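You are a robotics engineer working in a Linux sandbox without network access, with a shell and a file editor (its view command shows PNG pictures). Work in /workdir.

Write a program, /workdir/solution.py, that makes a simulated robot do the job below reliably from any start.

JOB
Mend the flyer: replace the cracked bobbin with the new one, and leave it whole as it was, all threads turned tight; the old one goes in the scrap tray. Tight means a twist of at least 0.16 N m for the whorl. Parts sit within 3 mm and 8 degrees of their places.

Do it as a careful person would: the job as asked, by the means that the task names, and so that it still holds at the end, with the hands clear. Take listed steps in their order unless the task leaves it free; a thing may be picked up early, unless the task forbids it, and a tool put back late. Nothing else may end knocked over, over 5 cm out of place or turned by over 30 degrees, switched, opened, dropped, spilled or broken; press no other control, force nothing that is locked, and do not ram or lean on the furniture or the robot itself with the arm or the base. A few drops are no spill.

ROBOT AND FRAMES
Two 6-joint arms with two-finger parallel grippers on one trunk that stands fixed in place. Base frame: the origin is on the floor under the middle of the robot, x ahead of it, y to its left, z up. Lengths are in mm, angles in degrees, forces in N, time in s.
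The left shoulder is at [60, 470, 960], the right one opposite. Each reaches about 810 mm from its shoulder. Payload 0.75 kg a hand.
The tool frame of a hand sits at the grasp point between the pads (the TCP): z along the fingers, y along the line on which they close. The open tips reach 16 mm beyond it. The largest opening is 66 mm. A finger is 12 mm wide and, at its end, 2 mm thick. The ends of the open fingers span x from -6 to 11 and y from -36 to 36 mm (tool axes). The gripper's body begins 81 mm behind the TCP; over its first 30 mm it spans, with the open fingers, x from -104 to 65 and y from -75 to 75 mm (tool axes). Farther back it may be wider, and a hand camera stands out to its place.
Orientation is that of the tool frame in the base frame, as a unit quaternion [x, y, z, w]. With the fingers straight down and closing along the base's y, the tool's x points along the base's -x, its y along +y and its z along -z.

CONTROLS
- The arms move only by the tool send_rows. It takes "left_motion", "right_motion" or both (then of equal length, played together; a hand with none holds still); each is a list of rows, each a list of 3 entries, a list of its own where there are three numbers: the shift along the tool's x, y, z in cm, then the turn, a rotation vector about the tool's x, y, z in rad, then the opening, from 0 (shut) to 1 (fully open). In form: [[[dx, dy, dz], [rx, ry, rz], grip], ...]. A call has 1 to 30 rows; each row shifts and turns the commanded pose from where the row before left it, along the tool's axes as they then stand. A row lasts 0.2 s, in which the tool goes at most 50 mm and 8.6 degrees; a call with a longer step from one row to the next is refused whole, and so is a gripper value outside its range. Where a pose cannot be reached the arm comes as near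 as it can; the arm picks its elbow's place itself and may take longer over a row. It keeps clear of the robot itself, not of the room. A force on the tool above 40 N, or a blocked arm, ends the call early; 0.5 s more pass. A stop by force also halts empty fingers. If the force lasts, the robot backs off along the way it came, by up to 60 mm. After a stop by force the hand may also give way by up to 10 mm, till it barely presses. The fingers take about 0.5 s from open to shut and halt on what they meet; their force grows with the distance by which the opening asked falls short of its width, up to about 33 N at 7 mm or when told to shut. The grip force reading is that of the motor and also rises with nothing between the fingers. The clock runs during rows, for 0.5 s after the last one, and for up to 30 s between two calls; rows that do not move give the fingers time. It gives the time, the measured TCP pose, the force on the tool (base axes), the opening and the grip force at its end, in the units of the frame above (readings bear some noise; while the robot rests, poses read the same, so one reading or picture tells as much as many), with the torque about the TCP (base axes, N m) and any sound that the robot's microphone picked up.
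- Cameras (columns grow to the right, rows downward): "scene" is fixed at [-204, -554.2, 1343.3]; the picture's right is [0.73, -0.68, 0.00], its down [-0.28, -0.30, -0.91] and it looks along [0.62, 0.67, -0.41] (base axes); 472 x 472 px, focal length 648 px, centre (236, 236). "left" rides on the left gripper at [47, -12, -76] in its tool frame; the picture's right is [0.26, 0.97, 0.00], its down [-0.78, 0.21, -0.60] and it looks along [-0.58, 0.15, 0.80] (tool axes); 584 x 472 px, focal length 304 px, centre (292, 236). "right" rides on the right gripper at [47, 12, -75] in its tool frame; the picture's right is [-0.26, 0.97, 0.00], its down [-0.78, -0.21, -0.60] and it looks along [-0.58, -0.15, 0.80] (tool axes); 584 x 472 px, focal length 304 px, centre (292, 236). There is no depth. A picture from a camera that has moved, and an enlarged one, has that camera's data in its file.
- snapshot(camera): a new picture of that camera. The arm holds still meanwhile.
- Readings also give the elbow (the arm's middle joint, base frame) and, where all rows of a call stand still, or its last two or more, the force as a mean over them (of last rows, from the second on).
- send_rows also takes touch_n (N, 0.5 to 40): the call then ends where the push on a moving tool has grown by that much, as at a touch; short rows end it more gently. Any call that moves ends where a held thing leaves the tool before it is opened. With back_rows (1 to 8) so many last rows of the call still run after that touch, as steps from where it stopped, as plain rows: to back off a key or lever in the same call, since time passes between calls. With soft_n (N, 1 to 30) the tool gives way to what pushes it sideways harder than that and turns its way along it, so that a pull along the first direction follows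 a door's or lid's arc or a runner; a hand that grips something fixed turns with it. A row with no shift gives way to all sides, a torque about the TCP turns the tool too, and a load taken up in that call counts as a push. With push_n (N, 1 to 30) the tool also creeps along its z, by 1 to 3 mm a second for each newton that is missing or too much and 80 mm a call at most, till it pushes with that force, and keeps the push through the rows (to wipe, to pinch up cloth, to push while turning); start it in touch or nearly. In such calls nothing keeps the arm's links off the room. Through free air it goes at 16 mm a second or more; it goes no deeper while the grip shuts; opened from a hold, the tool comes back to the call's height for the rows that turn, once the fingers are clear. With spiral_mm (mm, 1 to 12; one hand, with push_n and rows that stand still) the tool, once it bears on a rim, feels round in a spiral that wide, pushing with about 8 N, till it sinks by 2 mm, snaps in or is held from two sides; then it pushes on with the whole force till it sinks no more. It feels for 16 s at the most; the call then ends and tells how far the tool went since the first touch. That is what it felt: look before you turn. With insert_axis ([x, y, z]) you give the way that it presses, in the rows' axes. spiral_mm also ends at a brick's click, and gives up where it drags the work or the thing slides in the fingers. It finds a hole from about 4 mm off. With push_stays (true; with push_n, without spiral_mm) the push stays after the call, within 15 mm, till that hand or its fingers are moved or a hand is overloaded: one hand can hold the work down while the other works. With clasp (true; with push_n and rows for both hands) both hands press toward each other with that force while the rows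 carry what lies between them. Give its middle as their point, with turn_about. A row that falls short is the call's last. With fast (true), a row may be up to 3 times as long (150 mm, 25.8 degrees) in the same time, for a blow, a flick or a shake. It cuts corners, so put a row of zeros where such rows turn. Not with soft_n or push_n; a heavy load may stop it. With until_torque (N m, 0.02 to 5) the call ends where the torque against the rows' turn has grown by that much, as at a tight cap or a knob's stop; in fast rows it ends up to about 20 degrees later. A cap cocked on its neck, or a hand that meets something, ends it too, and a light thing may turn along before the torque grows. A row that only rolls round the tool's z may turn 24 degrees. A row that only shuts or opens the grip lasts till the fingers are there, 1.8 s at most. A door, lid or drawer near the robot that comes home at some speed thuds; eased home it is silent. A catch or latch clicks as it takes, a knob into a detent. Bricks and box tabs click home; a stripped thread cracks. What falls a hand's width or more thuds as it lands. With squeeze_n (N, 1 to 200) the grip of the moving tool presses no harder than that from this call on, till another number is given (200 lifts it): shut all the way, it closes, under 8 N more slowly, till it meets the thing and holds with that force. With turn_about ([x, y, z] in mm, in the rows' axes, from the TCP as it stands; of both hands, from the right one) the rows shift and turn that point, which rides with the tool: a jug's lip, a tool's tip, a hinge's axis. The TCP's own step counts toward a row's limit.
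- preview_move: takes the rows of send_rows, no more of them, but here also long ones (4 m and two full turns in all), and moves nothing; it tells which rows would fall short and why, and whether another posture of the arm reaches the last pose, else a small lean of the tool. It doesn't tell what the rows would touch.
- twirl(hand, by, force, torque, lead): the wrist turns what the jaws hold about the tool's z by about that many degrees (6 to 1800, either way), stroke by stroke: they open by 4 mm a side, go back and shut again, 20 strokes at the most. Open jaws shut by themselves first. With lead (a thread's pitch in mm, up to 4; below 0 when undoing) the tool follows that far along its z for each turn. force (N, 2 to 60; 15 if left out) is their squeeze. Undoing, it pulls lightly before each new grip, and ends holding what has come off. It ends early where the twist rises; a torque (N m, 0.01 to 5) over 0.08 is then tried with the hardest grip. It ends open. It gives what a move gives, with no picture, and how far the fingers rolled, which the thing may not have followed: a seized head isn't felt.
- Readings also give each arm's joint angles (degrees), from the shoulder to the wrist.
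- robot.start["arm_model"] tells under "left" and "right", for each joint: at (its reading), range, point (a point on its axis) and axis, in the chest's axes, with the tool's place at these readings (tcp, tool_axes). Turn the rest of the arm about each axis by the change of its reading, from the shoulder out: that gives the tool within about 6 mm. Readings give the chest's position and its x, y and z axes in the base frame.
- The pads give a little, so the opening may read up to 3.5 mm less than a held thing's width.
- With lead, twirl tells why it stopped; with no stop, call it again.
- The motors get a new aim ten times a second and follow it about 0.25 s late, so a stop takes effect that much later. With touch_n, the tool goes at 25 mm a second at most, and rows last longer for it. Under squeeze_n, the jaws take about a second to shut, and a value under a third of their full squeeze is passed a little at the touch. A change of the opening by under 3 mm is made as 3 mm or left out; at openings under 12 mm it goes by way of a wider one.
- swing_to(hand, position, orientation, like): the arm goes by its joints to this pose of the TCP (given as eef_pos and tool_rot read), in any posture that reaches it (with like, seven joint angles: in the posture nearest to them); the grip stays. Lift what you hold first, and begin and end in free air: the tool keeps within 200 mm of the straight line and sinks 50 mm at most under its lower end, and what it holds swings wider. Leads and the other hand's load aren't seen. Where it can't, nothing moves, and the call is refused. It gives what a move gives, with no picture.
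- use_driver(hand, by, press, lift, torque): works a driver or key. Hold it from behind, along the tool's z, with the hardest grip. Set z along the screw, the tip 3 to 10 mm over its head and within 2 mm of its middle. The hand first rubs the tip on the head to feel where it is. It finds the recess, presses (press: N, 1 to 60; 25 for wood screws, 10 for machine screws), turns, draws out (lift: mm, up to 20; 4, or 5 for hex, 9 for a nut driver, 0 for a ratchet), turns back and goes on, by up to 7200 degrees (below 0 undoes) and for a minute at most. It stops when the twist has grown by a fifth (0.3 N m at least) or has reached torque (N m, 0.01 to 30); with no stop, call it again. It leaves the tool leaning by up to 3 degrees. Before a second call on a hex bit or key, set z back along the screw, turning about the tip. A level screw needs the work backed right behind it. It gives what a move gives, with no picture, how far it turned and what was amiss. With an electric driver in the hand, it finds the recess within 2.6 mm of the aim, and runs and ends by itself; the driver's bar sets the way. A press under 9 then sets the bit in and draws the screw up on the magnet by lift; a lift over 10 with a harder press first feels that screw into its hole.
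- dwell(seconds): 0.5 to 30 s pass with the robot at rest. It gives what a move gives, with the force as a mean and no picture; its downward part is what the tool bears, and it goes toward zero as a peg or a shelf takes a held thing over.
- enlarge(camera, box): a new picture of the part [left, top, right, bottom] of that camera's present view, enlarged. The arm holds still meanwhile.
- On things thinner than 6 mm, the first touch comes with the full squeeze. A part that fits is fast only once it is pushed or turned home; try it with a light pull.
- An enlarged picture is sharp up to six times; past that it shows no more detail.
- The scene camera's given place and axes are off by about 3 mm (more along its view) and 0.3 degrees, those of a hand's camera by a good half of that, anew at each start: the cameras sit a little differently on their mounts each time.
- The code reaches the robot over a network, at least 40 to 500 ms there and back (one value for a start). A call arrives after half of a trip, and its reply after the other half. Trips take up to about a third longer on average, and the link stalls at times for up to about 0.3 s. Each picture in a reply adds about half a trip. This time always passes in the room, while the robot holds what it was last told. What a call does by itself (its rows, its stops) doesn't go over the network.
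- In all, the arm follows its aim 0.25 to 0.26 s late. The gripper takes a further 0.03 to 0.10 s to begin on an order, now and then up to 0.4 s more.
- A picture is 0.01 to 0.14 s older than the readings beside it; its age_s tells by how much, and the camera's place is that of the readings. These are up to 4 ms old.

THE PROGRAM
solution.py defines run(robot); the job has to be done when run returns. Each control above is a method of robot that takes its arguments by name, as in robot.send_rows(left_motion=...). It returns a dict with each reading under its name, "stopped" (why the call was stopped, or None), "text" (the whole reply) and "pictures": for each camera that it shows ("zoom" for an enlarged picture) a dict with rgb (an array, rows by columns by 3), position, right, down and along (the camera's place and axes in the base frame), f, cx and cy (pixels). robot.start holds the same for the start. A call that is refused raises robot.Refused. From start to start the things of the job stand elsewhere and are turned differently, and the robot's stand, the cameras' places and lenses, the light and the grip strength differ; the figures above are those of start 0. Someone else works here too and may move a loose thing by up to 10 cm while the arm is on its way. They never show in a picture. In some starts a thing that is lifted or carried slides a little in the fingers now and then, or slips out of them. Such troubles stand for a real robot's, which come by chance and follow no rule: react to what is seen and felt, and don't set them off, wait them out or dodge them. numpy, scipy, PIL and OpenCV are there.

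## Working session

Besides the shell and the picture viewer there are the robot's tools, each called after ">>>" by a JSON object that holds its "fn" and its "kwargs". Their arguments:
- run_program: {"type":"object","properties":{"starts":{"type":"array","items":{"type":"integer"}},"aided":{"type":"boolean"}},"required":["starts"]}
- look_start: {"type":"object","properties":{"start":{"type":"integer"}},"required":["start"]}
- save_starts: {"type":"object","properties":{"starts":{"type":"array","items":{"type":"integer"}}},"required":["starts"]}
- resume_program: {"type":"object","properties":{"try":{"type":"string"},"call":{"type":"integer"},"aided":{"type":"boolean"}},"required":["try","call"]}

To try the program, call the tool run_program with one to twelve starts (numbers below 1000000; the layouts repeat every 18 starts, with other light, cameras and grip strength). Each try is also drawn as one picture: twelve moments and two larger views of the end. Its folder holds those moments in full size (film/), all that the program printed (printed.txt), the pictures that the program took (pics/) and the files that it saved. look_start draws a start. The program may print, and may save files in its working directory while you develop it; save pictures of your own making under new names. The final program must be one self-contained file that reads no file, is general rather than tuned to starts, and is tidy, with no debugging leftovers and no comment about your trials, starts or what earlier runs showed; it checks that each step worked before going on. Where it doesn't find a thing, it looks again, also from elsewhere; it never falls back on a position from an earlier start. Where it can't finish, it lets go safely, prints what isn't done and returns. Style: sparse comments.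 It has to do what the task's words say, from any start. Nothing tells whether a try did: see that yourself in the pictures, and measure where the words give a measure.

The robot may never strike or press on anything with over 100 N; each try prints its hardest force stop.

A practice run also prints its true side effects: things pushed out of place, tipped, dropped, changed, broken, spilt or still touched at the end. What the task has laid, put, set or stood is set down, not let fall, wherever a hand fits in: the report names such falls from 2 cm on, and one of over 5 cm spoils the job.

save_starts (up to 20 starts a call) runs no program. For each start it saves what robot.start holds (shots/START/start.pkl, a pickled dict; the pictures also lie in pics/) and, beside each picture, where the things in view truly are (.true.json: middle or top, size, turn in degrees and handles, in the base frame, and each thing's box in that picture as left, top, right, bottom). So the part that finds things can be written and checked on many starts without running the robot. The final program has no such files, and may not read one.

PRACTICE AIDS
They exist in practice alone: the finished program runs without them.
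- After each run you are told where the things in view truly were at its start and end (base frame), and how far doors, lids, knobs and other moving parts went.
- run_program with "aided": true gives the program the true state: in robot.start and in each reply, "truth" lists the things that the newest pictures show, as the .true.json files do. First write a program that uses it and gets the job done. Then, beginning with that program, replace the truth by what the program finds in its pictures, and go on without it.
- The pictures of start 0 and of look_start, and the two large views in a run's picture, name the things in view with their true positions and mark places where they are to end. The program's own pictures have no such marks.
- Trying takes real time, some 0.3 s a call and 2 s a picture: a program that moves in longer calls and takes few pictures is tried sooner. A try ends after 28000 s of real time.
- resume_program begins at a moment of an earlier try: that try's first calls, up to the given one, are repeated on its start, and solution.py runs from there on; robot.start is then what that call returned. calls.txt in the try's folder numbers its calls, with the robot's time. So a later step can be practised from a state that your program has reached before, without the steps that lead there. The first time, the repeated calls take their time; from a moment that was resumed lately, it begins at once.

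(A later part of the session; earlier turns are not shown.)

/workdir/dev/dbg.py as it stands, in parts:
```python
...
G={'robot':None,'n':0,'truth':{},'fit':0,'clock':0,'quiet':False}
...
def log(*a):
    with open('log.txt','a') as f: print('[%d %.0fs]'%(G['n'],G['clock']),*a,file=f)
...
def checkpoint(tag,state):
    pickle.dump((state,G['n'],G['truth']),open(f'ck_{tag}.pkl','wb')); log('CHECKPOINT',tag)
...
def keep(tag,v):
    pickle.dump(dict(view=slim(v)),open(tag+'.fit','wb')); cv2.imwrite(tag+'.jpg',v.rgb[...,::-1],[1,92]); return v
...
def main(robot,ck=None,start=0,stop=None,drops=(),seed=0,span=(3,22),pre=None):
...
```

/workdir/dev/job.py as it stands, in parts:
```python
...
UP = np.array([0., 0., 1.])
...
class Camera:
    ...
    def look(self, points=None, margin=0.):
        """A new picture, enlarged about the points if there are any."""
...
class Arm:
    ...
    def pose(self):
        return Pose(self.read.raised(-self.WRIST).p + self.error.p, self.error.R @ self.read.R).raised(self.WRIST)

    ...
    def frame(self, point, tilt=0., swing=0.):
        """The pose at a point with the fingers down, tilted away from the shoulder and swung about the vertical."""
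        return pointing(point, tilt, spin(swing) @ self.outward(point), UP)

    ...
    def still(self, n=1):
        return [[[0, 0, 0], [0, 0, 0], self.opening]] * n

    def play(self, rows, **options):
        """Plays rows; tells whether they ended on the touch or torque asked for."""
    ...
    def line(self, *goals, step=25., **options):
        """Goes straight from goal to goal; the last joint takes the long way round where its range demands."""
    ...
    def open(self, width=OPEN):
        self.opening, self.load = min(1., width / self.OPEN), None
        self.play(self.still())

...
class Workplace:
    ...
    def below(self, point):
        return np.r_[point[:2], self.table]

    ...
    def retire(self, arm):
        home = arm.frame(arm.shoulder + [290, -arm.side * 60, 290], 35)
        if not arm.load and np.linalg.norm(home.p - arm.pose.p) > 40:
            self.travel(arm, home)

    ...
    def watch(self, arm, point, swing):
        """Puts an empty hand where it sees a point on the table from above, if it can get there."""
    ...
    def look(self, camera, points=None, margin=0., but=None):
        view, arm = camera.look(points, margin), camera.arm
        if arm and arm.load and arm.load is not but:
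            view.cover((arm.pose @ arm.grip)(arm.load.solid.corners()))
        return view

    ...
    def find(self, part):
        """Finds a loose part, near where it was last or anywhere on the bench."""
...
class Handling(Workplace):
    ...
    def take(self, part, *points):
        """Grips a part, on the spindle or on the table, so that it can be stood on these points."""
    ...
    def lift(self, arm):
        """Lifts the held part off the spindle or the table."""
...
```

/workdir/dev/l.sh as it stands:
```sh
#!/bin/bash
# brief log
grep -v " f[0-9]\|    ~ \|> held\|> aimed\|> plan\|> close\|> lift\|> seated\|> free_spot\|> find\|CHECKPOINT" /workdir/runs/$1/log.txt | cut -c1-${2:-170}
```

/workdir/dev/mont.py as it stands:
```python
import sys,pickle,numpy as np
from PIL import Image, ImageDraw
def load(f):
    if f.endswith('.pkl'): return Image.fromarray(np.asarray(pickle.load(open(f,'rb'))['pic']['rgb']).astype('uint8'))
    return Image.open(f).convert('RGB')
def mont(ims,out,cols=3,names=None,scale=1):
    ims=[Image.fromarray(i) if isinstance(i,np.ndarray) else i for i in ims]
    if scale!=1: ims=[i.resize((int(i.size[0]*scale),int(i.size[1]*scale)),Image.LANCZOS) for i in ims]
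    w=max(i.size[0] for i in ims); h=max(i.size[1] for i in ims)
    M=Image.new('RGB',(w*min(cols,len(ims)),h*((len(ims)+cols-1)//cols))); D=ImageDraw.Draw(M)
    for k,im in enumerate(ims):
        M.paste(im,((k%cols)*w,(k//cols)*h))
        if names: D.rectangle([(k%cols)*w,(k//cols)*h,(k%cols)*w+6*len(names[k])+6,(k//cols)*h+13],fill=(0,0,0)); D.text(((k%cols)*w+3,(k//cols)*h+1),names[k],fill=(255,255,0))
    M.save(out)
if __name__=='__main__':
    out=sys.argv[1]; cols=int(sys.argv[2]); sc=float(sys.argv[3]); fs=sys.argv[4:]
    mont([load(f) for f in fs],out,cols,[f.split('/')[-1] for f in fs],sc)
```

>>> {"fn": "run_program", "kwargs": {"starts": [156,157,158,159,160,161,162,163,164], "aided": true}}

```text
start 156: the program ran to its end; ended at 459 s after 294 calls; force stops 0; side effects: none; picture: runs/045_start156/film.png
truly, at the start (base frame, mm): new bobbin middle [489.0, 151.0, 830.0], turned -175.0 degrees; leather collar middle [430.0, 60.0, 945.0], turned -90.0 degrees; whorl middle [430.0, 60.0, 963.0], turned -90.0 degrees; cracked bobbin middle [430.0, 60.0, 888.0], turned -90.0 degrees; scrap tray inside top [415.0, -105.0, 784.0], turned -90.0 degrees; scrap tray middle [415.0, -105.0, 795.0], turned -90.0 degrees; cake of yarn middle [480.0, -285.0, 807.0], turned -90.0 degrees
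truly, at the end (base frame, mm): new bobbin middle [430.0, 59.0, 888.0], turned -141.0 degrees; leather collar middle [430.0, 60.0, 945.0], turned -120.0 degrees; whorl middle [430.0, 60.0, 963.0], turned -135.0 degrees; cracked bobbin middle [416.0, -105.0, 834.0], turned -73.0 degrees; scrap tray inside top [415.0, -105.0, 784.0], turned -90.0 degrees
truly, parts that move: yarn winder crank turns from 0 (shut) to 360 (open) degrees: 0 at the start, 0 to 0 on the way, 0 at the end; fifth handwork table drawer slides from 0 (shut) to 340 (open) mm: 0 at the start, 0 to 0 on the way, 0 at the end; fourth handwork table drawer slides from 0 (shut) to 340 (open) mm: 0 at the start, 0 to 0 on the way, 0 at the end; last handwork table drawer slides from 0 (shut) to 340 (open) mm: 0 at the start, 0 to 0 on the way, 0 at the end
DONE

start 157: the program ran to its end; ended at 474 s after 278 calls; force stops 0; side effects: none; picture: runs/045_start157/film.png
truly, at the start (base frame, mm): new bobbin middle [395.0, -6.0, 830.0], turned 129.0 degrees; leather collar middle [430.0, -90.0, 945.0], turned -90.0 degrees; whorl middle [430.0, -90.0, 963.0], turned -90.0 degrees; cracked bobbin middle [430.0, -90.0, 888.0], turned -90.0 degrees; scrap tray inside top [415.0, -255.0, 784.0], turned -90.0 degrees; scrap tray middle [415.0, -255.0, 795.0], turned -90.0 degrees; woven place mat middle [510.0, 224.0, 781.0], its own corners [[661.0, 168.0, 781.0], [660.0, 170.0, 783.0], [363.0, 172.0, 783.0], [361.0, 171.0, 781.0]], 52% lying open
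truly, at the end (base frame, mm): new bobbin middle [430.0, -90.0, 888.0], turned 142.0 degrees; leather collar middle [430.0, -90.0, 945.0], turned -107.0 degrees; whorl middle [430.0, -90.0, 963.0], turned 83.0 degrees; cracked bobbin middle [418.0, -257.0, 834.0], turned -107.0 degrees; scrap tray inside top [415.0, -255.0, 784.0], turned -90.0 degrees
truly, parts that move: fourth handwork table drawer slides from 0 (shut) to 340 (open) mm: 0 at the start, 0 to 0 on the way, 0 at the end; yarn winder crank turns from 0 (shut) to 360 (open) degrees: 0 at the start, 0 to 0 on the way, 0 at the end; fifth handwork table drawer slides from 0 (shut) to 340 (open) mm: 0 at the start, 0 to 0 on the way, 0 at the end
DONE

start 158: the program ran to its end; ended at 461 s after 264 calls; force stops 0; side effects: none; picture: runs/045_start158/film.png
truly, at the start (base frame, mm): new bobbin middle [534.0, 238.0, 830.0], turned 157.0 degrees; leather collar middle [430.0, 160.0, 945.0], turned -90.0 degrees; whorl middle [430.0, 160.0, 963.0], turned -90.0 degrees; cracked bobbin middle [430.0, 160.0, 888.0], turned -90.0 degrees; scrap tray inside top [415.0, -5.0, 784.0], turned -90.0 degrees; scrap tray middle [415.0, -5.0, 795.0], turned -90.0 degrees; cake of yarn middle [480.0, -185.0, 807.0], turned -90.0 degrees; cake of yarn middle [440.0, -305.0, 807.0], turned -90.0 degrees; yarn winder crank middle [650.0, -65.0, 882.0], turned to 0.0 degrees (shut 0.0, open 360.0)
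truly, at the end (base frame, mm): new bobbin middle [430.0, 160.0, 888.0], turned -177.0 degrees; leather collar middle [430.0, 160.0, 945.0], turned 89.0 degrees; whorl middle [430.0, 160.0, 963.0], turned 109.0 degrees; cracked bobbin middle [419.0, -6.0, 834.0], turned -78.0 degrees; scrap tray inside top [415.0, -5.0, 784.0], turned -90.0 degrees
truly, parts that move: yarn winder crank turns from 0 (shut) to 360 (open) degrees: 0 at the start, 0 to 0 on the way, 0 at the end; fifth handwork table drawer slides from 0 (shut) to 340 (open) mm: 0 at the start, 0 to 0 on the way, 0 at the end; fourth handwork table drawer slides from 0 (shut) to 340 (open) mm: 0 at the start, 0 to 0 on the way, 0 at the end; last handwork table drawer slides from 0 (shut) to 340 (open) mm: 0 at the start, 0 to 0 on the way, 0 at the end
DONE

start 159: the program ran to its end; ended at 439 s after 286 calls; force stops 0; side effects: none; picture: runs/045_start159/film.png
truly, at the start (base frame, mm): new bobbin middle [523.0, 186.0, 830.0], turned 21.0 degrees; leather collar middle [430.0, 60.0, 945.0], turned -90.0 degrees; whorl middle [430.0, 60.0, 963.0], turned -90.0 degrees; cracked bobbin middle [430.0, 60.0, 888.0], turned -90.0 degrees; scrap tray inside top [415.0, -105.0, 784.0], turned -90.0 degrees; scrap tray middle [415.0, -105.0, 795.0], turned -90.0 degrees; cake of yarn middle [480.0, -285.0, 807.0], turned -90.0 degrees; woven place mat middle [510.0, 374.0, 781.0], its own corners [[661.0, 318.0, 781.0], [660.0, 320.0, 783.0], [363.0, 322.0, 783.0], [361.0, 321.0, 781.0]], 52% lying open
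truly, at the end (base frame, mm): new bobbin middle [431.0, 60.0, 888.0], turned 5.0 degrees; leather collar middle [430.0, 61.0, 945.0], turned -86.0 degrees; whorl middle [430.0, 60.0, 963.0], turned 165.0 degrees; cracked bobbin middle [414.0, -106.0, 834.0], turned -75.0 degrees; scrap tray inside top [415.0, -105.0, 784.0], turned -90.0 degrees
truly, parts that move: yarn winder crank turns from 0 (shut) to 360 (open) degrees: 0 at the start, 0 to 0 on the way, 0 at the end; fifth handwork table drawer slides from 0 (shut) to 340 (open) mm: 0 at the start, 0 to 0 on the way, 0 at the end; fourth handwork table drawer slides from 0 (shut) to 340 (open) mm: 0 at the start, 0 to 0 on the way, 0 at the end; last handwork table drawer slides from 0 (shut) to 340 (open) mm: 0 at the start, 0 to 0 on the way, 0 at the end
DONE

start 160: the program ran to its end; ended at 495 s after 283 calls; force stops 0; side effects: none; picture: runs/045_start160/film.png
truly, at the start (base frame, mm): new bobbin middle [521.0, 171.0, 830.0], turned 121.0 degrees; leather collar middle [430.0, 60.0, 945.0], turned -90.0 degrees; whorl middle [430.0, 60.0, 963.0], turned -90.0 degrees; cracked bobbin middle [430.0, 60.0, 888.0], turned -90.0 degrees; scrap tray inside top [415.0, -105.0, 784.0], turned -90.0 degrees; scrap tray middle [415.0, -105.0, 795.0], turned -90.0 degrees; cake of yarn middle [480.0, -285.0, 807.0], turned -90.0 degrees; woven place mat middle [510.0, 374.0, 781.0], its own corners [[661.0, 318.0, 781.0], [660.0, 320.0, 783.0], [363.0, 322.0, 783.0], [361.0, 321.0, 781.0]], 52% lying open
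truly, at the end (base frame, mm): new bobbin middle [430.0, 60.0, 888.0], turned 122.0 degrees; leather collar middle [430.0, 59.0, 945.0], turned 96.0 degrees; whorl middle [430.0, 60.0, 963.0], turned -165.0 degrees; cracked bobbin middle [416.0, -108.0, 834.0], turned -76.0 degrees
truly, parts that move: yarn winder crank turns from 0 (shut) to 360 (open) degrees: 0 at the start, 0 to 0 on the way, 0 at the end; fifth handwork table drawer slides from 0 (shut) to 340 (open) mm: 0 at the start, 0 to 0 on the way, 0 at the end; fourth handwork table drawer slides from 0 (shut) to 340 (open) mm: 0 at the start, 0 to 0 on the way, 0 at the end; third handwork table drawer slides from 0 (shut) to 340 (open) mm: 0 at the start, 0 to 0 on the way, 0 at the end; last handwork table drawer slides from 0 (shut) to 340 (open) mm: 0 at the start, 0 to 0 on the way, 0 at the end
DONE

start 161: the program ran to its end; ended at 520 s after 326 calls; force stops 0; side effects: none; picture: runs/045_start161/film.png
truly, at the start (base frame, mm): new bobbin middle [543.0, 204.0, 830.0], turned 151.0 degrees; leather collar middle [430.0, 160.0, 945.0], turned -90.0 degrees; whorl middle [430.0, 160.0, 963.0], turned -90.0 degrees; cracked bobbin middle [430.0, 160.0, 888.0], turned -90.0 degrees; scrap tray inside top [415.0, -5.0, 784.0], turned -90.0 degrees; scrap tray middle [415.0, -5.0, 795.0], turned -90.0 degrees; cake of yarn middle [480.0, -185.0, 807.0], turned -90.0 degrees; cake of yarn middle [440.0, -305.0, 807.0], turned -90.0 degrees; yarn winder crank middle [650.0, -65.0, 882.0], turned to 0.0 degrees (shut 0.0, open 360.0)
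truly, at the end (base frame, mm): new bobbin middle [430.0, 160.0, 888.0], turned -172.0 degrees; leather collar middle [430.0, 160.0, 945.0], turned -75.0 degrees; whorl middle [430.0, 160.0, 963.0], turned 161.0 degrees; cracked bobbin middle [415.0, -7.0, 834.0], turned -78.0 degrees; scrap tray inside top [415.0, -5.0, 784.0], turned -90.0 degrees
truly, parts that move: yarn winder crank turns from 0 (shut) to 360 (open) degrees: 0 at the start, 0 to 0 on the way, 0 at the end; fifth handwork table drawer slides from 0 (shut) to 340 (open) mm: 0 at the start, 0 to 0 on the way, 0 at the end; fourth handwork table drawer slides from 0 (shut) to 340 (open) mm: 0 at the start, 0 to 0 on the way, 0 at the end; last handwork table drawer slides from 0 (shut) to 340 (open) mm: 0 at the start, 0 to 0 on the way, 0 at the end
Trying again: the new bobbin is not where it was.
Trying again: the left arm stopped in row 6 (left hand): the held thing left the tool; the commanded pose is now the measured one.
DONE

start 162: the program ran to its end; ended at 621 s after 299 calls; force stops 0; side effects: none; picture: runs/045_start162/film.png
truly, at the start (base frame, mm): new bobbin middle [338.0, 13.0, 830.0], turned 169.0 degrees; leather collar middle [430.0, 60.0, 945.0], turned -90.0 degrees; whorl middle [430.0, 60.0, 963.0], turned -90.0 degrees; cracked bobbin middle [430.0, 60.0, 888.0], turned -90.0 degrees; scrap tray inside top [415.0, -105.0, 784.0], turned -90.0 degrees; scrap tray middle [415.0, -105.0, 795.0], turned -90.0 degrees; cake of yarn middle [480.0, -285.0, 807.0], turned -90.0 degrees
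truly, at the end (base frame, mm): new bobbin middle [429.0, 60.0, 888.0], turned 139.0 degrees; leather collar middle [430.0, 60.0, 945.0], turned 109.0 degrees; whorl middle [430.0, 60.0, 963.0], turned 47.0 degrees; cracked bobbin middle [413.0, -109.0, 834.0], turned -76.0 degrees; scrap tray inside top [415.0, -105.0, 784.0], turned -90.0 degrees
truly, parts that move: yarn winder crank turns from 0 (shut) to 360 (open) degrees: 0 at the start, 0 to 0 on the way, 0 at the end; fifth handwork table drawer slides from 0 (shut) to 340 (open) mm: 0 at the start, 0 to 0 on the way, 0 at the end; fourth handwork table drawer slides from 0 (shut) to 340 (open) mm: 0 at the start, 0 to 0 on the way, 0 at the end; third handwork table drawer slides from 0 (shut) to 340 (open) mm: 0 at the start, 0 to 0 on the way, 0 at the end
Trying again: the new bobbin is not where it was.
DONE

start 163: the program ran to its end; ended at 518 s after 307 calls; force stops 0; side effects: none; picture: runs/045_start163/film.png
truly, at the start (base frame, mm): new bobbin middle [494.0, 233.0, 830.0], turned 164.0 degrees; leather collar middle [430.0, 60.0, 945.0], turned -90.0 degrees; whorl middle [430.0, 60.0, 963.0], turned -90.0 degrees; cracked bobbin middle [430.0, 60.0, 888.0], turned -90.0 degrees; scrap tray inside top [415.0, -105.0, 784.0], turned -90.0 degrees; scrap tray middle [415.0, -105.0, 795.0], turned -90.0 degrees; cake of yarn middle [480.0, -285.0, 807.0], turned -90.0 degrees
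truly, at the end (base frame, mm): new bobbin middle [431.0, 60.0, 888.0], turned 146.0 degrees; leather collar middle [430.0, 61.0, 945.0], turned 93.0 degrees; whorl middle [430.0, 60.0, 963.0], turned -76.0 degrees; cracked bobbin middle [412.0, -119.0, 834.0], turned -76.0 degrees; scrap tray inside top [415.0, -105.0, 784.0], turned -90.0 degrees; cake of yarn middle [440.0, -405.0, 807.0], turned -90.0 degrees
truly, parts that move: yarn winder crank turns from 0 (shut) to 360 (open) degrees: 0 at the start, 0 to 0 on the way, 0 at the end; fifth handwork table drawer slides from 0 (shut) to 340 (open) mm: 0 at the start, 0 to 0 on the way, 0 at the end; fourth handwork table drawer slides from 0 (shut) to 340 (open) mm: 0 at the start, 0 to 0 on the way, 0 at the end; last handwork table drawer slides from 0 (shut) to 340 (open) mm: 0 at the start, 0 to 0 on the way, 0 at the end
DONE

start 164: the program ran to its end; ended at 474 s after 273 calls; force stops 0; side effects: none; picture: runs/045_start164/film.png
truly, at the start (base frame, mm): new bobbin middle [560.0, 189.0, 830.0], turned -139.0 degrees; leather collar middle [430.0, 160.0, 945.0], turned -90.0 degrees; whorl middle [430.0, 160.0, 963.0], turned -90.0 degrees; cracked bobbin middle [430.0, 160.0, 888.0], turned -90.0 degrees; scrap tray inside top [415.0, -5.0, 784.0], turned -90.0 degrees; cake of yarn middle [440.0, -305.0, 807.0], turned -90.0 degrees; scrap tray middle [415.0, -5.0, 795.0], turned -90.0 degrees
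truly, at the end (base frame, mm): new bobbin middle [430.0, 160.0, 888.0], turned -149.0 degrees; leather collar middle [430.0, 159.0, 945.0], turned -90.0 degrees; whorl middle [430.0, 160.0, 963.0], turned 70.0 degrees; cracked bobbin middle [414.0, -11.0, 834.0], turned -79.0 degrees; scrap tray inside top [415.0, -5.0, 784.0], turned -90.0 degrees
truly, parts that move: yarn winder crank turns from 0 (shut) to 360 (open) degrees: 0 at the start, 0 to 0 on the way, 0 at the end; fifth handwork table drawer slides from 0 (shut) to 340 (open) mm: 0 at the start, 0 to 0 on the way, 0 at the end; fourth handwork table drawer slides from 0 (shut) to 340 (open) mm: 0 at the start, 0 to 0 on the way, 0 at the end; third handwork table drawer slides from 0 (shut) to 340 (open) mm: 0 at the start, 0 to 0 on the way, 0 at the end; last handwork table drawer slides from 0 (shut) to 340 (open) mm: 0 at the start, 0 to 0 on the way, 0 at the end
DONE
```

```bash
cd /workdir; dev/l.sh 045_start161 | sed -n '/STEP 4/,/STEP 5/p' | cut -c1-200; echo; dev/l.sh 045_start163 | sed -n '/STEP 3/,/STEP 4/p'; grep -n "find_tray" runs/045_start163/log.txt | cut -c1-200
```

```text
[113 199s] ==== STEP 4 fit the new bobbin
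[113 199s] > take new bobbin [430.3 161.7 977.5]
[113 199s] < plan ('left', (50, -45))
[117 206s] ! aimed the new bobbin is not where it was
[117 206s] ! take the new bobbin is not where it was
[117 206s] > let_go 
[120 212s] > locate new bobbin
[131 223s] < find [528.4  149.49 829.25] [ 0. -0.  1.] ([528.0, 148.0, 830.0], 152.0, 0)
[131 223s] > take new bobbin [430.3 161.7 977.5]
[131 223s] < plan ('left', (30, -45))
[135 233s] < aimed tool off [ -3.03  -3.16 -65.07]
[137 235s] < aimed tool off [ -2.76   0.84 -33.07]
[142 243s] < close w 53.6 grip N 28.5 (array([47.6 , -1.53, 81.15]), array([-0.46,  0.02, -0.89]))
[144 245s] < lift w 53.6 grip N 28.6 (array([50.64, -2.67, 81.78]), array([-0.49,  0.01, -0.87]))
[144 245s] > slip_on left 0.0
[145 250s] > assist left
[151 259s] < assist [0.51 0.86 0.  ] [-10.    12.08  -0.25]
[152 259s] < held [ -0.15  -2.2  153.26] [-0.01 -0.    1.  ] grip [45.28 -3.97 77.99] [-0.48  0.01 -0.88]
[154 262s] < held [ -0.63   0.1  138.26] [-0.   -0.01  1.  ] grip [46.86 -3.93 78.95] [-0.49  0.   -0.87]
[156 264s] < held [ -1.1   -0.44 113.67] [0. 0. 1.] grip [47.3  -3.97 78.79] [-0.49  0.   -0.87]
[158 267s] < held [-0.97 -1.34 73.06] [-0.01  0.01  1.  ] grip [46.58 -4.75 79.08] [-0.48  0.   -0.88]
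[160 270s] < held [-1.37 -1.69 33.45] [-0.01  0.01  1.  ] grip [47.25 -5.06 78.42] [-0.48  0.01 -0.88]
[163 274s] < held [-1.33 -1.51  3.68] [ 0.01 -0.    1.  ] grip [50.38 -5.36 76.  ] [-0.51  0.01 -0.86]
[167 277s] < seated True
[167 277s] ==== STEP 5 put the collar back

[103 191s] ==== STEP 3 put the cracked bobbin in the scrap tray
[104 191s] < find_tray [ 418.32 -105.36  788.04] yaw 90 ([415.0, -105.0, 795.0], -90.0, 0)
[104 191s] > take cracked bobbin [ 418.3 -105.4  792. ] [433.9  63.6 986. ]
[104 191s] < plan ('left', (40, 0))
[109 203s] < aimed tool off [  3.12  -1.9  -65.01]
[111 205s] < aimed tool off [ -1.31  -1.75 -32.78]
[116 213s] < close w 52.6 grip N 32.7 (array([ 2.26,  1.04, 16.  ]), array([-0.01, -0.  , -1.  ]))
[118 218s] < lift w 52.6 grip N 32.8 (array([61.95,  0.82, 72.07]), array([-0.64,  0.  , -0.77]))
[120 222s] < find_tray [ 418.32 -105.36  788.04] yaw 90 ([415.0, -105.0, 795.0], -90.0, 0)
[121 222s] > stand left [ 418.3 -105.4  792. ] 25.0
[127 234s] < stand [ 420.49 -110.74  841.08] [ 0. -0.  1.] ([412.0, -119.0, 834.0], -76.0, 0)
[127 234s] ==== STEP 4 fit the new bobbin
21:[21 34s] > find_tray 
27:[22 34s] < find_tray [ 418.32 -105.36  788.04] yaw 90 ([415.0, -105.0, 795.0], -90.0, 0)
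155:[103 191s] > find_tray 
162:[104 191s] < find_tray [ 418.32 -105.36  788.04] yaw 90 ([415.0, -105.0, 795.0], -90.0, 0)
187:[119 222s] > find_tray 
194:[120 222s] < find_tray [ 418.32 -105.36  788.04] yaw 90 ([415.0, -105.0, 795.0], -90.0, 0)
```

```bash
cd /workdir; grep -h "< tighten" runs/045_start*/log.txt | cut -c1-60; for d in runs/045_start*; do echo $d $(grep -h "score" $d/log.txt | awk '{for(i=1;i<=NF;i++) if($i=="score") print $(i+1)}' | sort -n | head -8 | tr '\n' ' '); done
```

```text
[285 447s] < tighten 0.2603907582466609
[269 461s] < tighten 0.2644992120656315
[255 447s] < tighten 0.3195386580286591
[277 427s] < tighten 0.29330527728698663
[274 481s] < tighten 0.2622710266568925
[317 507s] < tighten 0.26567236551224904
[290 603s] < tighten 0.2863002349218725
[298 505s] < tighten 0.27158780147943584
[264 460s] < tighten 0.26304893671636437
runs/045_start156 0.40 0.49 0.53 0.54 0.54 0.55 0.55 0.55
runs/045_start157 0.50 0.50 0.51 0.52 0.53 0.53 0.54 0.55
runs/045_start158 0.49 0.52 0.52 0.52 0.54 0.55 0.55 0.56
runs/045_start159 0.51 0.52 0.53 0.54 0.54 0.56 0.57 0.58
runs/045_start160 0.38 0.41 0.50 0.53 0.55 0.56 0.56 0.58
runs/045_start161 0.07 0.13 0.14 0.17 0.29 0.29 0.29 0.30
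runs/045_start162 0.13 0.23 0.24 0.26 0.28 0.38 0.46 0.47
runs/045_start163 0.50 0.50 0.51 0.53 0.53 0.55 0.55 0.55
runs/045_start164 0.49 0.54 0.54 0.56 0.56 0.57 0.58 0.58
```

```bash
cd /workdir; grep -n "STOP\|TEXT" runs/045_start161/log.txt | cut -c1-200 | head -20; dev/l.sh 045_start161 | sed -n '/STEP 5/,$p' | cut -c1-200
```

```text
94:[66 127s] STOP stopped in row 4 (left hand): the force on the tool changed by as much as was asked; the commanded pose now lies on the row's line, as far along as the tool got
367:[215 341s] STOP stopped in row 6 (left hand): the held thing left the tool; the commanded pose is now the measured one
466:[286 479s] STOP stopped in row 20 (left hand): the torque grew by the amount asked; the commanded pose is now the measured one
[167 277s] ==== STEP 5 put the collar back
[167 277s] > take collar [430.3 161.7 964.5]
[167 277s] < plan ('left', (0, 30))
[172 289s] < aimed tool off [ -0.63  -1.82 -65.51]
[174 291s] < aimed tool off [  1.     0.83 -32.75]
[179 297s] < aimed tool off [-1.15 -1.1   0.5 ]
[180 298s] < close w 23.8 grip N 29.0 (array([50.38, -5.36, 76.  ]), array([-0.51,  0.01, -0.86]))
[182 300s] < lift w 23.8 grip N 29.2 (array([ 3.24,  0.59, 15.63]), array([ 0.01, -0.  , -1.  ]))
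[182 300s] > slip_on left 100.0
[185 305s] < held [ -0.33  -2.95 158.46] [-0.02  0.01  1.  ] grip [ 3.61  0.06 17.52] [ 0.01 -0.   -1.  ]
[192 314s] < held [ -0.1   -0.5  138.83] [0.01 0.   1.  ] grip [ 3.71  0.12 17.41] [ 0.01 -0.   -1.  ]
[195 317s] < held [  0.15   0.96 113.07] [ 0. -0.  1.] grip [ 3.63 -0.1  17.42] [ 0.01 -0.   -1.  ]
[199 320s] < held [ 0.4   0.65 99.83] [-0.  0.  1.] grip [ 3.55 -0.01 17.1 ] [ 0.  0. -1.]
[203 324s] < seated True
[203 324s] ==== STEP 6 screw the whorl on tight
[203 324s] > screw_on 
[203 324s] > take whorl [430.3 161.7 952. ]
[203 324s] < plan ('left', (0, 0))
[207 330s] < aimed tool off [  1.06   0.64 -64.21]
[209 332s] < aimed tool off [ -0.41   0.3  -31.7 ]
[213 337s] < aimed tool off [-1.17 -0.11 -0.7 ]
[214 339s] < close w 44.6 grip N 29.1 (array([ 3.55, -0.01, 17.1 ]), array([ 0.,  0., -1.]))
[215 341s] STOP stopped in row 6 (left hand): the held thing left the tool; the commanded pose is now the measured one
[216 342s] ! lift the left arm stopped in row 6 (left hand): the held thing left the tool; the commanded pose is now the measured one
[216 342s] ! screw_on the left arm stopped in row 6 (left hand): the held thing left the tool; the commanded pose is now the measured one
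[216 342s] > let_go 
[220 348s] > locate whorl
[224 352s] < seated False
[230 359s] < find [427.12 351.66 786.65] [ 0. -0.  1.] ([428.0, 346.0, 790.0], 1.0, 0)
[230 359s] > screw_on 
[230 359s] > take whorl [430.3 161.7 952. ]
[230 359s] < plan ('left', (0, -15))
[234 368s] < aimed tool off [  2.87   5.04 -66.81]
[236 370s] < aimed tool off [ -0.21   0.18 -32.15]
[240 375s] < aimed tool off [-1.63 -0.01 -0.43]
[241 377s] < close w 44.6 grip N 29.1 (array([ 1.23, -0.03, 16.69]), array([-0.,  0., -1.]))
[243 379s] < lift w 44.6 grip N 28.9 (array([ 2.18,  0.23, 16.3 ]), array([-0.  , -0.01, -1.  ]))
[243 379s] > slip_on left 119.5 160.0
[247 388s] < held [  3.79   3.99 154.79] [-0.02 -0.01  1.  ] grip [ 1.67  1.52 16.2 ] [-0.   -0.01 -1.  ]
[251 392s] < held [  0.39  -0.1  139.43] [-0.01  0.01  1.  ] grip [ 2.29  0.66 16.17] [-0.   -0.01 -1.  ]
[255 396s] < held [  0.34   0.52 119.49] [0. 0. 1.] grip [ 1.58  0.82 15.47] [ 0.   -0.01 -1.  ]
[262 415s] < close w 44.6 grip N 29.2 (array([ 1.58,  0.82, 15.47]), array([ 0.  , -0.01, -1.  ]))
[269 432s] < close w 44.3 grip N 29.0 (array([ 1.58,  0.82, 15.47]), array([ 0.  , -0.01, -1.  ]))
[276 453s] < close w 44.6 grip N 29.1 (array([ 1.58,  0.82, 15.47]), array([ 0.  , -0.01, -1.  ]))
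[284 471s] < close w 44.3 grip N 28.5 (array([ 1.58,  0.82, 15.47]), array([ 0.  , -0.01, -1.  ]))
[286 479s] STOP stopped in row 20 (left hand): the torque grew by the amount asked; the commanded pose is now the measured one
[287 480s] > tighten left
[300 493s] < close w 44.6 grip N 29.1 (array([ 1.58,  0.82, 15.47]), array([ 0.  , -0.01, -1.  ]))
[317 507s] < tighten 0.26567236551224904
[323 513s] < seated True
[323 513s] ==== DONE
[323 513s] > let_go 
```

```bash
cd /workdir; ls runs | awk -F_ '{print $1}' | uniq -c | tr '\n' ';'; echo; grep -c "" /dev/null; for f in $(grep -l "held thing left" runs/*/log.txt); do echo "== $f"; grep -B12 "STOP.*held thing left" $f | grep -v " f[0-9]" | grep "STOP\|> \|~" | cut -c1-150 | tail -4; done 2>/dev/null | head -120
```

```text
      1 002;      1 003;      1 004;      1 005;      1 006;      1 007;      1 008;      3 009;      1 010;      1 011;      1 012;      1 013;      1 014;      1 016;      1 017;      1 018;      1 019;      1 020;      1 021;      1 022;      1 023;      1 024;      3 025;      3 026;     12 027;      6 028;      1 029;      4 030;      6 031;      6 032;      1 033;      1 034;      1 035;      1 036;      1 037;      1 038;      1 039;      9 040;      9 041;      9 044;      9 045;
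0
== runs/027_start13/log.txt
[212 343s] > let_go 
[212 343s] > park right
[212 343s] > free_spot right
[213 347s] STOP stopped in row 17 (right hand): the held thing left the tool; the commanded pose is now the measured one
== runs/028_start0/log.txt
[319 501s] > lift left
[320 503s]     ~ 6 rows  left p [371.95 133.78 903.85] q [ 46.92   9.33 114.5    2.39  27.94   1.63] lag [ 0.14 -0.17  0.01 -0.61 -0.02 -0.72] F [ 0.1
[321 503s] > slip_on left 0.0
[322 506s] STOP stopped in row 5 (left hand): the held thing left the tool; the commanded pose is now the measured one
== runs/028_start12/log.txt
[88 158s]     ~ 8 rows  left p [433.13  58.84 996.14] q [ 47.28  47.12  29.18   2.13 103.37   1.3 ] lag [ 0.01 -0.49 -0.65  0.03  0.36  0.1 ] F [ 6.  
[89 158s] > park left
[89 158s] > free_spot left
[90 164s] STOP stopped in row 23 (left hand): the held thing left the tool; the commanded pose is now the measured one
== runs/028_start13/log.txt
[332 516s] > lift right
[333 518s]     ~ 6 rows  right p [ 535.55 -344.95  821.29] q [16.34 36.21 83.17 -3.31 58.63 21.06] lag [-0.49 -0.92 -1.14 -0.56 -0.8   1.02] F [-1.4 -
[334 518s] > slip_on right 119.5 160
[336 527s] STOP stopped in row 7 (right hand): the held thing left the tool; the commanded pose is now the measured one
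== runs/028_start9/log.txt
[60 115s]     ~ 4 rows  left p [427.65  58.95 968.57] q [ 47.81  49.61  28.45  -1.98 104.55 156.12] lag [ 0.04  0.02  0.38 -0.06 -0.41 -0.06] F [-5.1 
[60 115s] > close left whorl
[61 117s]     ~ 1 rows {'squeeze_n': 40} left p [427.24  58.61 968.58] q [ 47.88  49.38  28.88  -2.05 104.25 156.16] lag [-0.05  0.24 -0.19  0.03  0.0
[62 119s] STOP stopped in row 7 (left hand): the held thing left the tool; the commanded pose is now the measured one
== runs/039_start15/log.txt
[206 396s] > lift left
[207 398s]     ~ 6 rows  left p [349.75  22.61 908.74] q [ 65.76  27.58  85.66 -29.35  51.8  -71.48] lag [-0.04 -0.36  0.09 -0.04  0.21  0.01] F [ 0.7
[208 398s] > slip_on left 0.0
[209 400s] STOP stopped in row 6 (left hand): the held thing left the tool; the commanded pose is now the measured one
== runs/040_start107/log.txt
[142 243s] > close left cracked bobbin
[143 245s]     ~ 1 rows {'squeeze_n': 40} left p [432.54 160.87 932.39] q [ 39.65  10.48 106.68   2.25  30.89   0.9 ] lag [ 0.08  0.06 -0.13  0.02  0.
[143 245s] > lift left
[144 247s] STOP stopped in row 6 (left hand): the held thing left the tool; the commanded pose is now the measured one
== runs/041_start112/log.txt
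[166 312s] > plan collar 
[167 319s]     ~ 18 rows  right p [ 352.46 -409.74 1248.23] q [  9.99 -21.81  80.89   0.48  91.23   0.7 ] lag [ 0.11 -0.82  0.63 -0.15 -0.65  0.01] F 
[169 321s]     ~ 1 rows  left p [426.84 160.17 938.38] q [ 40.96   5.61 123.62  13.7   -0.74  17.9 ] lag [ 0.03  0.04  0.01 12.41  0.19 12.37] F [ 2. 
[170 324s] STOP stopped in row 9 (left hand): the held thing left the tool; the commanded pose is now the measured one
== runs/045_start161/log.txt
[213 337s] > close left whorl
[214 339s]     ~ 1 rows {'squeeze_n': 40} left p [436.23 354.16 793.72] q [ 16.63  24.66 110.2    3.4   45.11   2.28] lag [-0.09  0.24 -0.04  0.19 -0.
[214 339s] > lift left
[215 341s] STOP stopped in row 6 (left hand): the held thing left the tool; the commanded pose is now the measured one
```

```bash
cd /workdir; grep -n "CHECKPOINT\|< stand" runs/045_start156/log.txt | cut -c1-160; tail -3 runs/045_start156/calls.txt | cut -c1-200; ls runs/045_start156 | grep -v "^f[0-9]" 
```

```text
29:[22 32s] CHECKPOINT 1
105:[76 134s] < stand [389.36 267.84 791.26] [ 0. -0.  1.] ([390.0, 269.0, 790.0], 19.0, 0)
106:[76 134s] CHECKPOINT 2
149:[99 168s] < stand [389.18 208.92 788.52] [-0. -0.  1.] ([391.0, 210.0, 787.0], 10.0, 0)
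150:[99 168s] CHECKPOINT 3
198:[120 206s] < stand [ 412.42 -103.23  834.55] [0. 0. 1.] ([416.0, -105.0, 834.0], -73.0, 0)
199:[120 206s] CHECKPOINT 4
270:[160 259s] CHECKPOINT 5
338:[203 312s] CHECKPOINT 6
457:[291 453s] CHECKPOINT 7
292 454.8 s swing_to
293 458.2 s send_rows
294 459.0 s swing_to
calls.txt
ck_1.pkl
ck_2.pkl
ck_3.pkl
ck_4.pkl
ck_5.pkl
ck_6.pkl
ck_7.pkl
film
film.png
log.txt
map.png
pics
printed.txt
solution.py
```

```bash
cd /workdir; cat > solution.py <<'E'
import sys; sys.path.insert(0,'/workdir/dev')
import dbg
from job import *
def pre(J):
    w=J.whorl; arm=J.arms[0]
    J.retire(J.arms[1])
    J.plan=lambda part,points:(arm,-30,0)
    J.lift(J.take(w)); del J.plan
    p=J.below(w.pose.p)+[10,20,0]
    arm.line(arm.frame(p+150*UP,0),free=True)
    arm.line(arm.frame(p+130*UP,50),arm.frame(p+105*UP,112),free=True)
    dbg.log('held axis',(arm.pose@arm.grip).axis)
    arm.open(); arm.play(arm.still(5))
    arm.line(arm.frame(p+230*UP,60),free=True)
    J.retire(arm)
    for sw in (0,35):
        J.watch(arm,p,sw); dbg.keep('up%d'%sw,J.look(arm.camera)); dbg.keep('upz%d'%sw,J.look(arm.camera,p[None],80))
    J.retire(arm)
    dbg.keep('ups',J.look(J.scene,p[None],80))
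    dbg.log(dbg.G['truth'].get('whorl'))
    dbg.checkpoint('u',J)
def run(robot):
    dbg.main(robot,ck='/workdir/runs/045_start156/ck_6.pkl',start=6,stop=6,pre=pre)
E
```

```text
(no output)
```

>>> {"fn": "resume_program", "kwargs": {"try": "045_start156", "call": 203, "aided": true}}

```text
start 156: the program ran to its end; ended at 356 s after 38 calls; force stops 0; side effects: none; picture: runs/046_start156/film.png
truly, at the start (base frame, mm): new bobbin middle [489.0, 151.0, 830.0], turned -175.0 degrees; leather collar middle [430.0, 60.0, 945.0], turned -90.0 degrees; whorl middle [430.0, 60.0, 963.0], turned -90.0 degrees; cracked bobbin middle [430.0, 60.0, 888.0], turned -90.0 degrees; scrap tray inside top [415.0, -105.0, 784.0], turned -90.0 degrees; scrap tray middle [415.0, -105.0, 795.0], turned -90.0 degrees; cake of yarn middle [480.0, -285.0, 807.0], turned -90.0 degrees
truly, at the end (base frame, mm): new bobbin middle [430.0, 59.0, 888.0], turned -141.0 degrees; leather collar middle [430.0, 60.0, 945.0], turned -120.0 degrees; whorl middle [362.0, 306.0, 790.0], turned 99.0 degrees; cracked bobbin middle [416.0, -105.0, 834.0], turned -73.0 degrees; scrap tray inside top [415.0, -105.0, 784.0], turned -90.0 degrees
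truly, parts that move: yarn winder crank turns from 0 (shut) to 360 (open) degrees: 0 at the start, 0 to 0 on the way, 0 at the end; fifth handwork table drawer slides from 0 (shut) to 340 (open) mm: 0 at the start, 0 to 0 on the way, 0 at the end; fourth handwork table drawer slides from 0 (shut) to 340 (open) mm: 0 at the start, 0 to 0 on the way, 0 at the end; third handwork table drawer slides from 0 (shut) to 340 (open) mm: 0 at the start, 0 to 0 on the way, 0 at the end; last handwork table drawer slides from 0 (shut) to 340 (open) mm: 0 at the start, 0 to 0 on the way, 0 at the end
DONE
```

```bash
cd /workdir; grep -v "~\| f[0-9]" runs/046_start156/log.txt | cut -c1-300 | tail; cd runs/046_start156; python3 ../../dev/mont.py /workdir/pics/m.png 3 1 up0.jpg upz0.jpg upz35.jpg ups.jpg $(ls f*.jpg | head -2)
```

```text
[217 330s] < close w 44.1 grip N 32.8 (array([ 2.59, -0.07, 17.75]), array([-0.01, -0.  , -1.  ]))
[217 330s] > lift left
[219 332s] < lift w 44.1 grip N 32.7 (array([-0.82, -0.22, 17.47]), array([ 0.5 ,  0.01, -0.87]))
[221 337s] TEXT left hand out of reach, approached as far as the arm can: row 9 (row 9: the arm can't take that pose from this posture; short by 13.0 mm and 4.0 degrees)
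[222 338s] held axis [-0.84  0.47  0.27]
[223 339s] TEXT heard: thud
[239 355s] {'name': 'whorl', 'centre': [362.0, 306.0, 790.0], 'size': [46.0, 46.0, 20.0], 'yaw': 99.0, 'tilt': 180, 'foot_top_z': [780.0, 799.0]}
[239 355s] CHECKPOINT u
[239 355s] ==== DONE
[239 355s] > let_go 
```

View /workdir/pics/m.png

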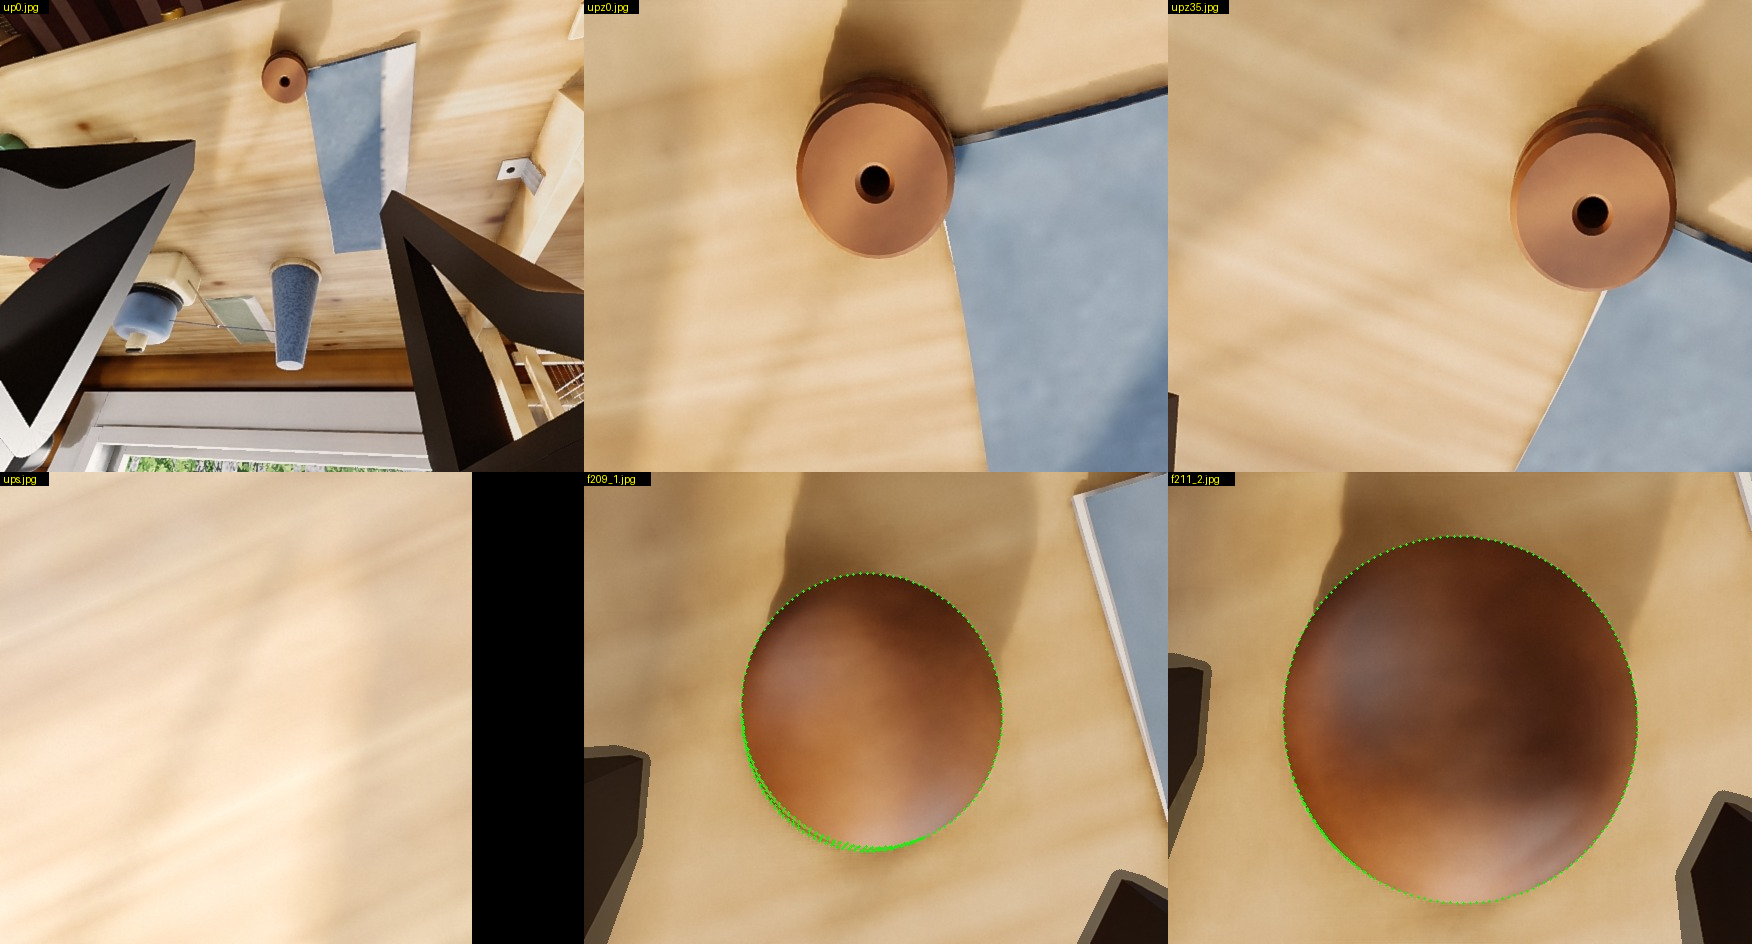

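```bash
cd /workdir; tail -1 runs/046_start156/calls.txt; cat > solution.py <<'E'
import sys; sys.path.insert(0,'/workdir/dev')
import dbg
from job import *
def pre(J):
    w=J.whorl; p=np.array([362,306,790.])
    dbg.keep('ups',J.look(J.scene,p[None],45))
    dbg.keep('upf',J.look(J.scene))
    J.find(w)
def run(robot):
    dbg.main(robot,ck='/workdir/runs/046_start156/ck_u.pkl',start=6,stop=6,pre=pre)
E
```

```text
241 356.4 s swing_to
```

>>> {"fn": "resume_program", "kwargs": {"try": "046_start156", "call": 239, "aided": true}}

```text
start 156: the program ran to its end; ended at 375 s after 24 calls; force stops 0; side effects: none; picture: runs/047_start156/film.png
truly, at the start (base frame, mm): new bobbin middle [489.0, 151.0, 830.0], turned -175.0 degrees; leather collar middle [430.0, 60.0, 945.0], turned -90.0 degrees; whorl middle [430.0, 60.0, 963.0], turned -90.0 degrees; cracked bobbin middle [430.0, 60.0, 888.0], turned -90.0 degrees; scrap tray inside top [415.0, -105.0, 784.0], turned -90.0 degrees; scrap tray middle [415.0, -105.0, 795.0], turned -90.0 degrees; cake of yarn middle [480.0, -285.0, 807.0], turned -90.0 degrees
truly, at the end (base frame, mm): new bobbin middle [430.0, 59.0, 888.0], turned -141.0 degrees; leather collar middle [430.0, 60.0, 945.0], turned -120.0 degrees; whorl middle [362.0, 306.0, 790.0], turned 99.0 degrees; cracked bobbin middle [416.0, -105.0, 834.0], turned -73.0 degrees; scrap tray inside top [415.0, -105.0, 784.0], turned -90.0 degrees
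truly, parts that move: yarn winder crank turns from 0 (shut) to 360 (open) degrees: 0 at the start, 0 to 0 on the way, 0 at the end; fourth handwork table drawer slides from 0 (shut) to 340 (open) mm: 0 at the start, 0 to 0 on the way, 0 at the end; fifth handwork table drawer slides from 0 (shut) to 340 (open) mm: 0 at the start, 0 to 0 on the way, 0 at the end
DONE
```

```bash
cd /workdir; grep -v "~" runs/047_start156/log.txt | cut -c1-200 | tail -40; cd runs/047_start156; python3 ../../dev/mont.py /workdir/pics/m.png 3 .8 ups.jpg upf.jpg $(ls f*.jpg | tail -1)
```

```text
[243 356s] > find whorl
[244 356s] f244_1 solids 1 score 0.00 p [386.84 267.54 779.75] d [0. 0. 0.] rot [ -0.    0.  -55.4]
[246 356s] f246_2 solids 1 score 0.33 p [504.71  19.42 786.89] d [-3.09  0.5   4.96] rot [-3.04 -6.2   0.01]
[247 356s] f247_3 solids 1 score 0.11 p [399.45  90.2  783.11] d [6.87 3.68 1.18] rot [-0.28 -0.14  0.  ]
[248 356s] f248_4 solids 1 score 0.27 p [610.99  38.77 785.07] d [-11.25 -29.61   3.14] rot [ 2.11 -0.64  0.01]
[249 356s] f249_5 solids 1 score 0.31 p [411.22  74.77 934.87] d [10.21 -5.43 -5.07] rot [ 2.69 -1.87 -0.  ]
[250 356s] f250_6 solids 1 score 0.29 p [465.59  26.46 807.74] d [ 2.66 -1.8   0.81] rot [-6.99 -3.69 -0.01]
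[251 356s] f251_7 solids 1 score 0.24 p [546.95  21.58 804.25] d [ 6.17 -1.82 -0.68] rot [-109.67   31.06  109.21]
[252 356s] f252_8 solids 1 score 0.28 p [530.73  39.97 799.53] d [ 7.18 -1.78 -5.4 ] rot [-47.38  80.82  47.26]
[253 356s] f253_9 solids 1 score 0.16 p [495.63  53.4  801.18] d [-4.33  3.04 -3.75] rot [  99.96   28.29 -118.18]
[255 365s] f255_10 solids 10 score 0.00 p [426.97  60.23 839.93] d [0. 0. 0.] rot [ 0.   0.  -0.1]
[256 365s] f256_11 solids 10 score 0.00 p [426.97  60.23 839.93] d [0. 0. 0.] rot [ 0.   0.  -0.1]
[257 365s] f257_12 solids 10 score 0.00 p [426.97  60.23 839.93] d [0. 0. 0.] rot [ 0.   0.  -0.1]
[258 365s] f258_13 solids 10 score 0.00 p [426.97  60.23 839.93] d [0. 0. 0.] rot [ 0.   0.  -0.1]
[260 365s] f260_14 solids 1 score 0.60 p [361.4  303.64 787.38] d [-2.3   1.39  5.45] rot [-0.29 -0.68  0.  ]
[260 365s] < find [361.16 303.74 797.38] [-0. -0.  1.] ([362.0, 306.0, 790.0], 99.0, 180)
[260 365s] ==== DONE
[260 365s] > let_go 
```

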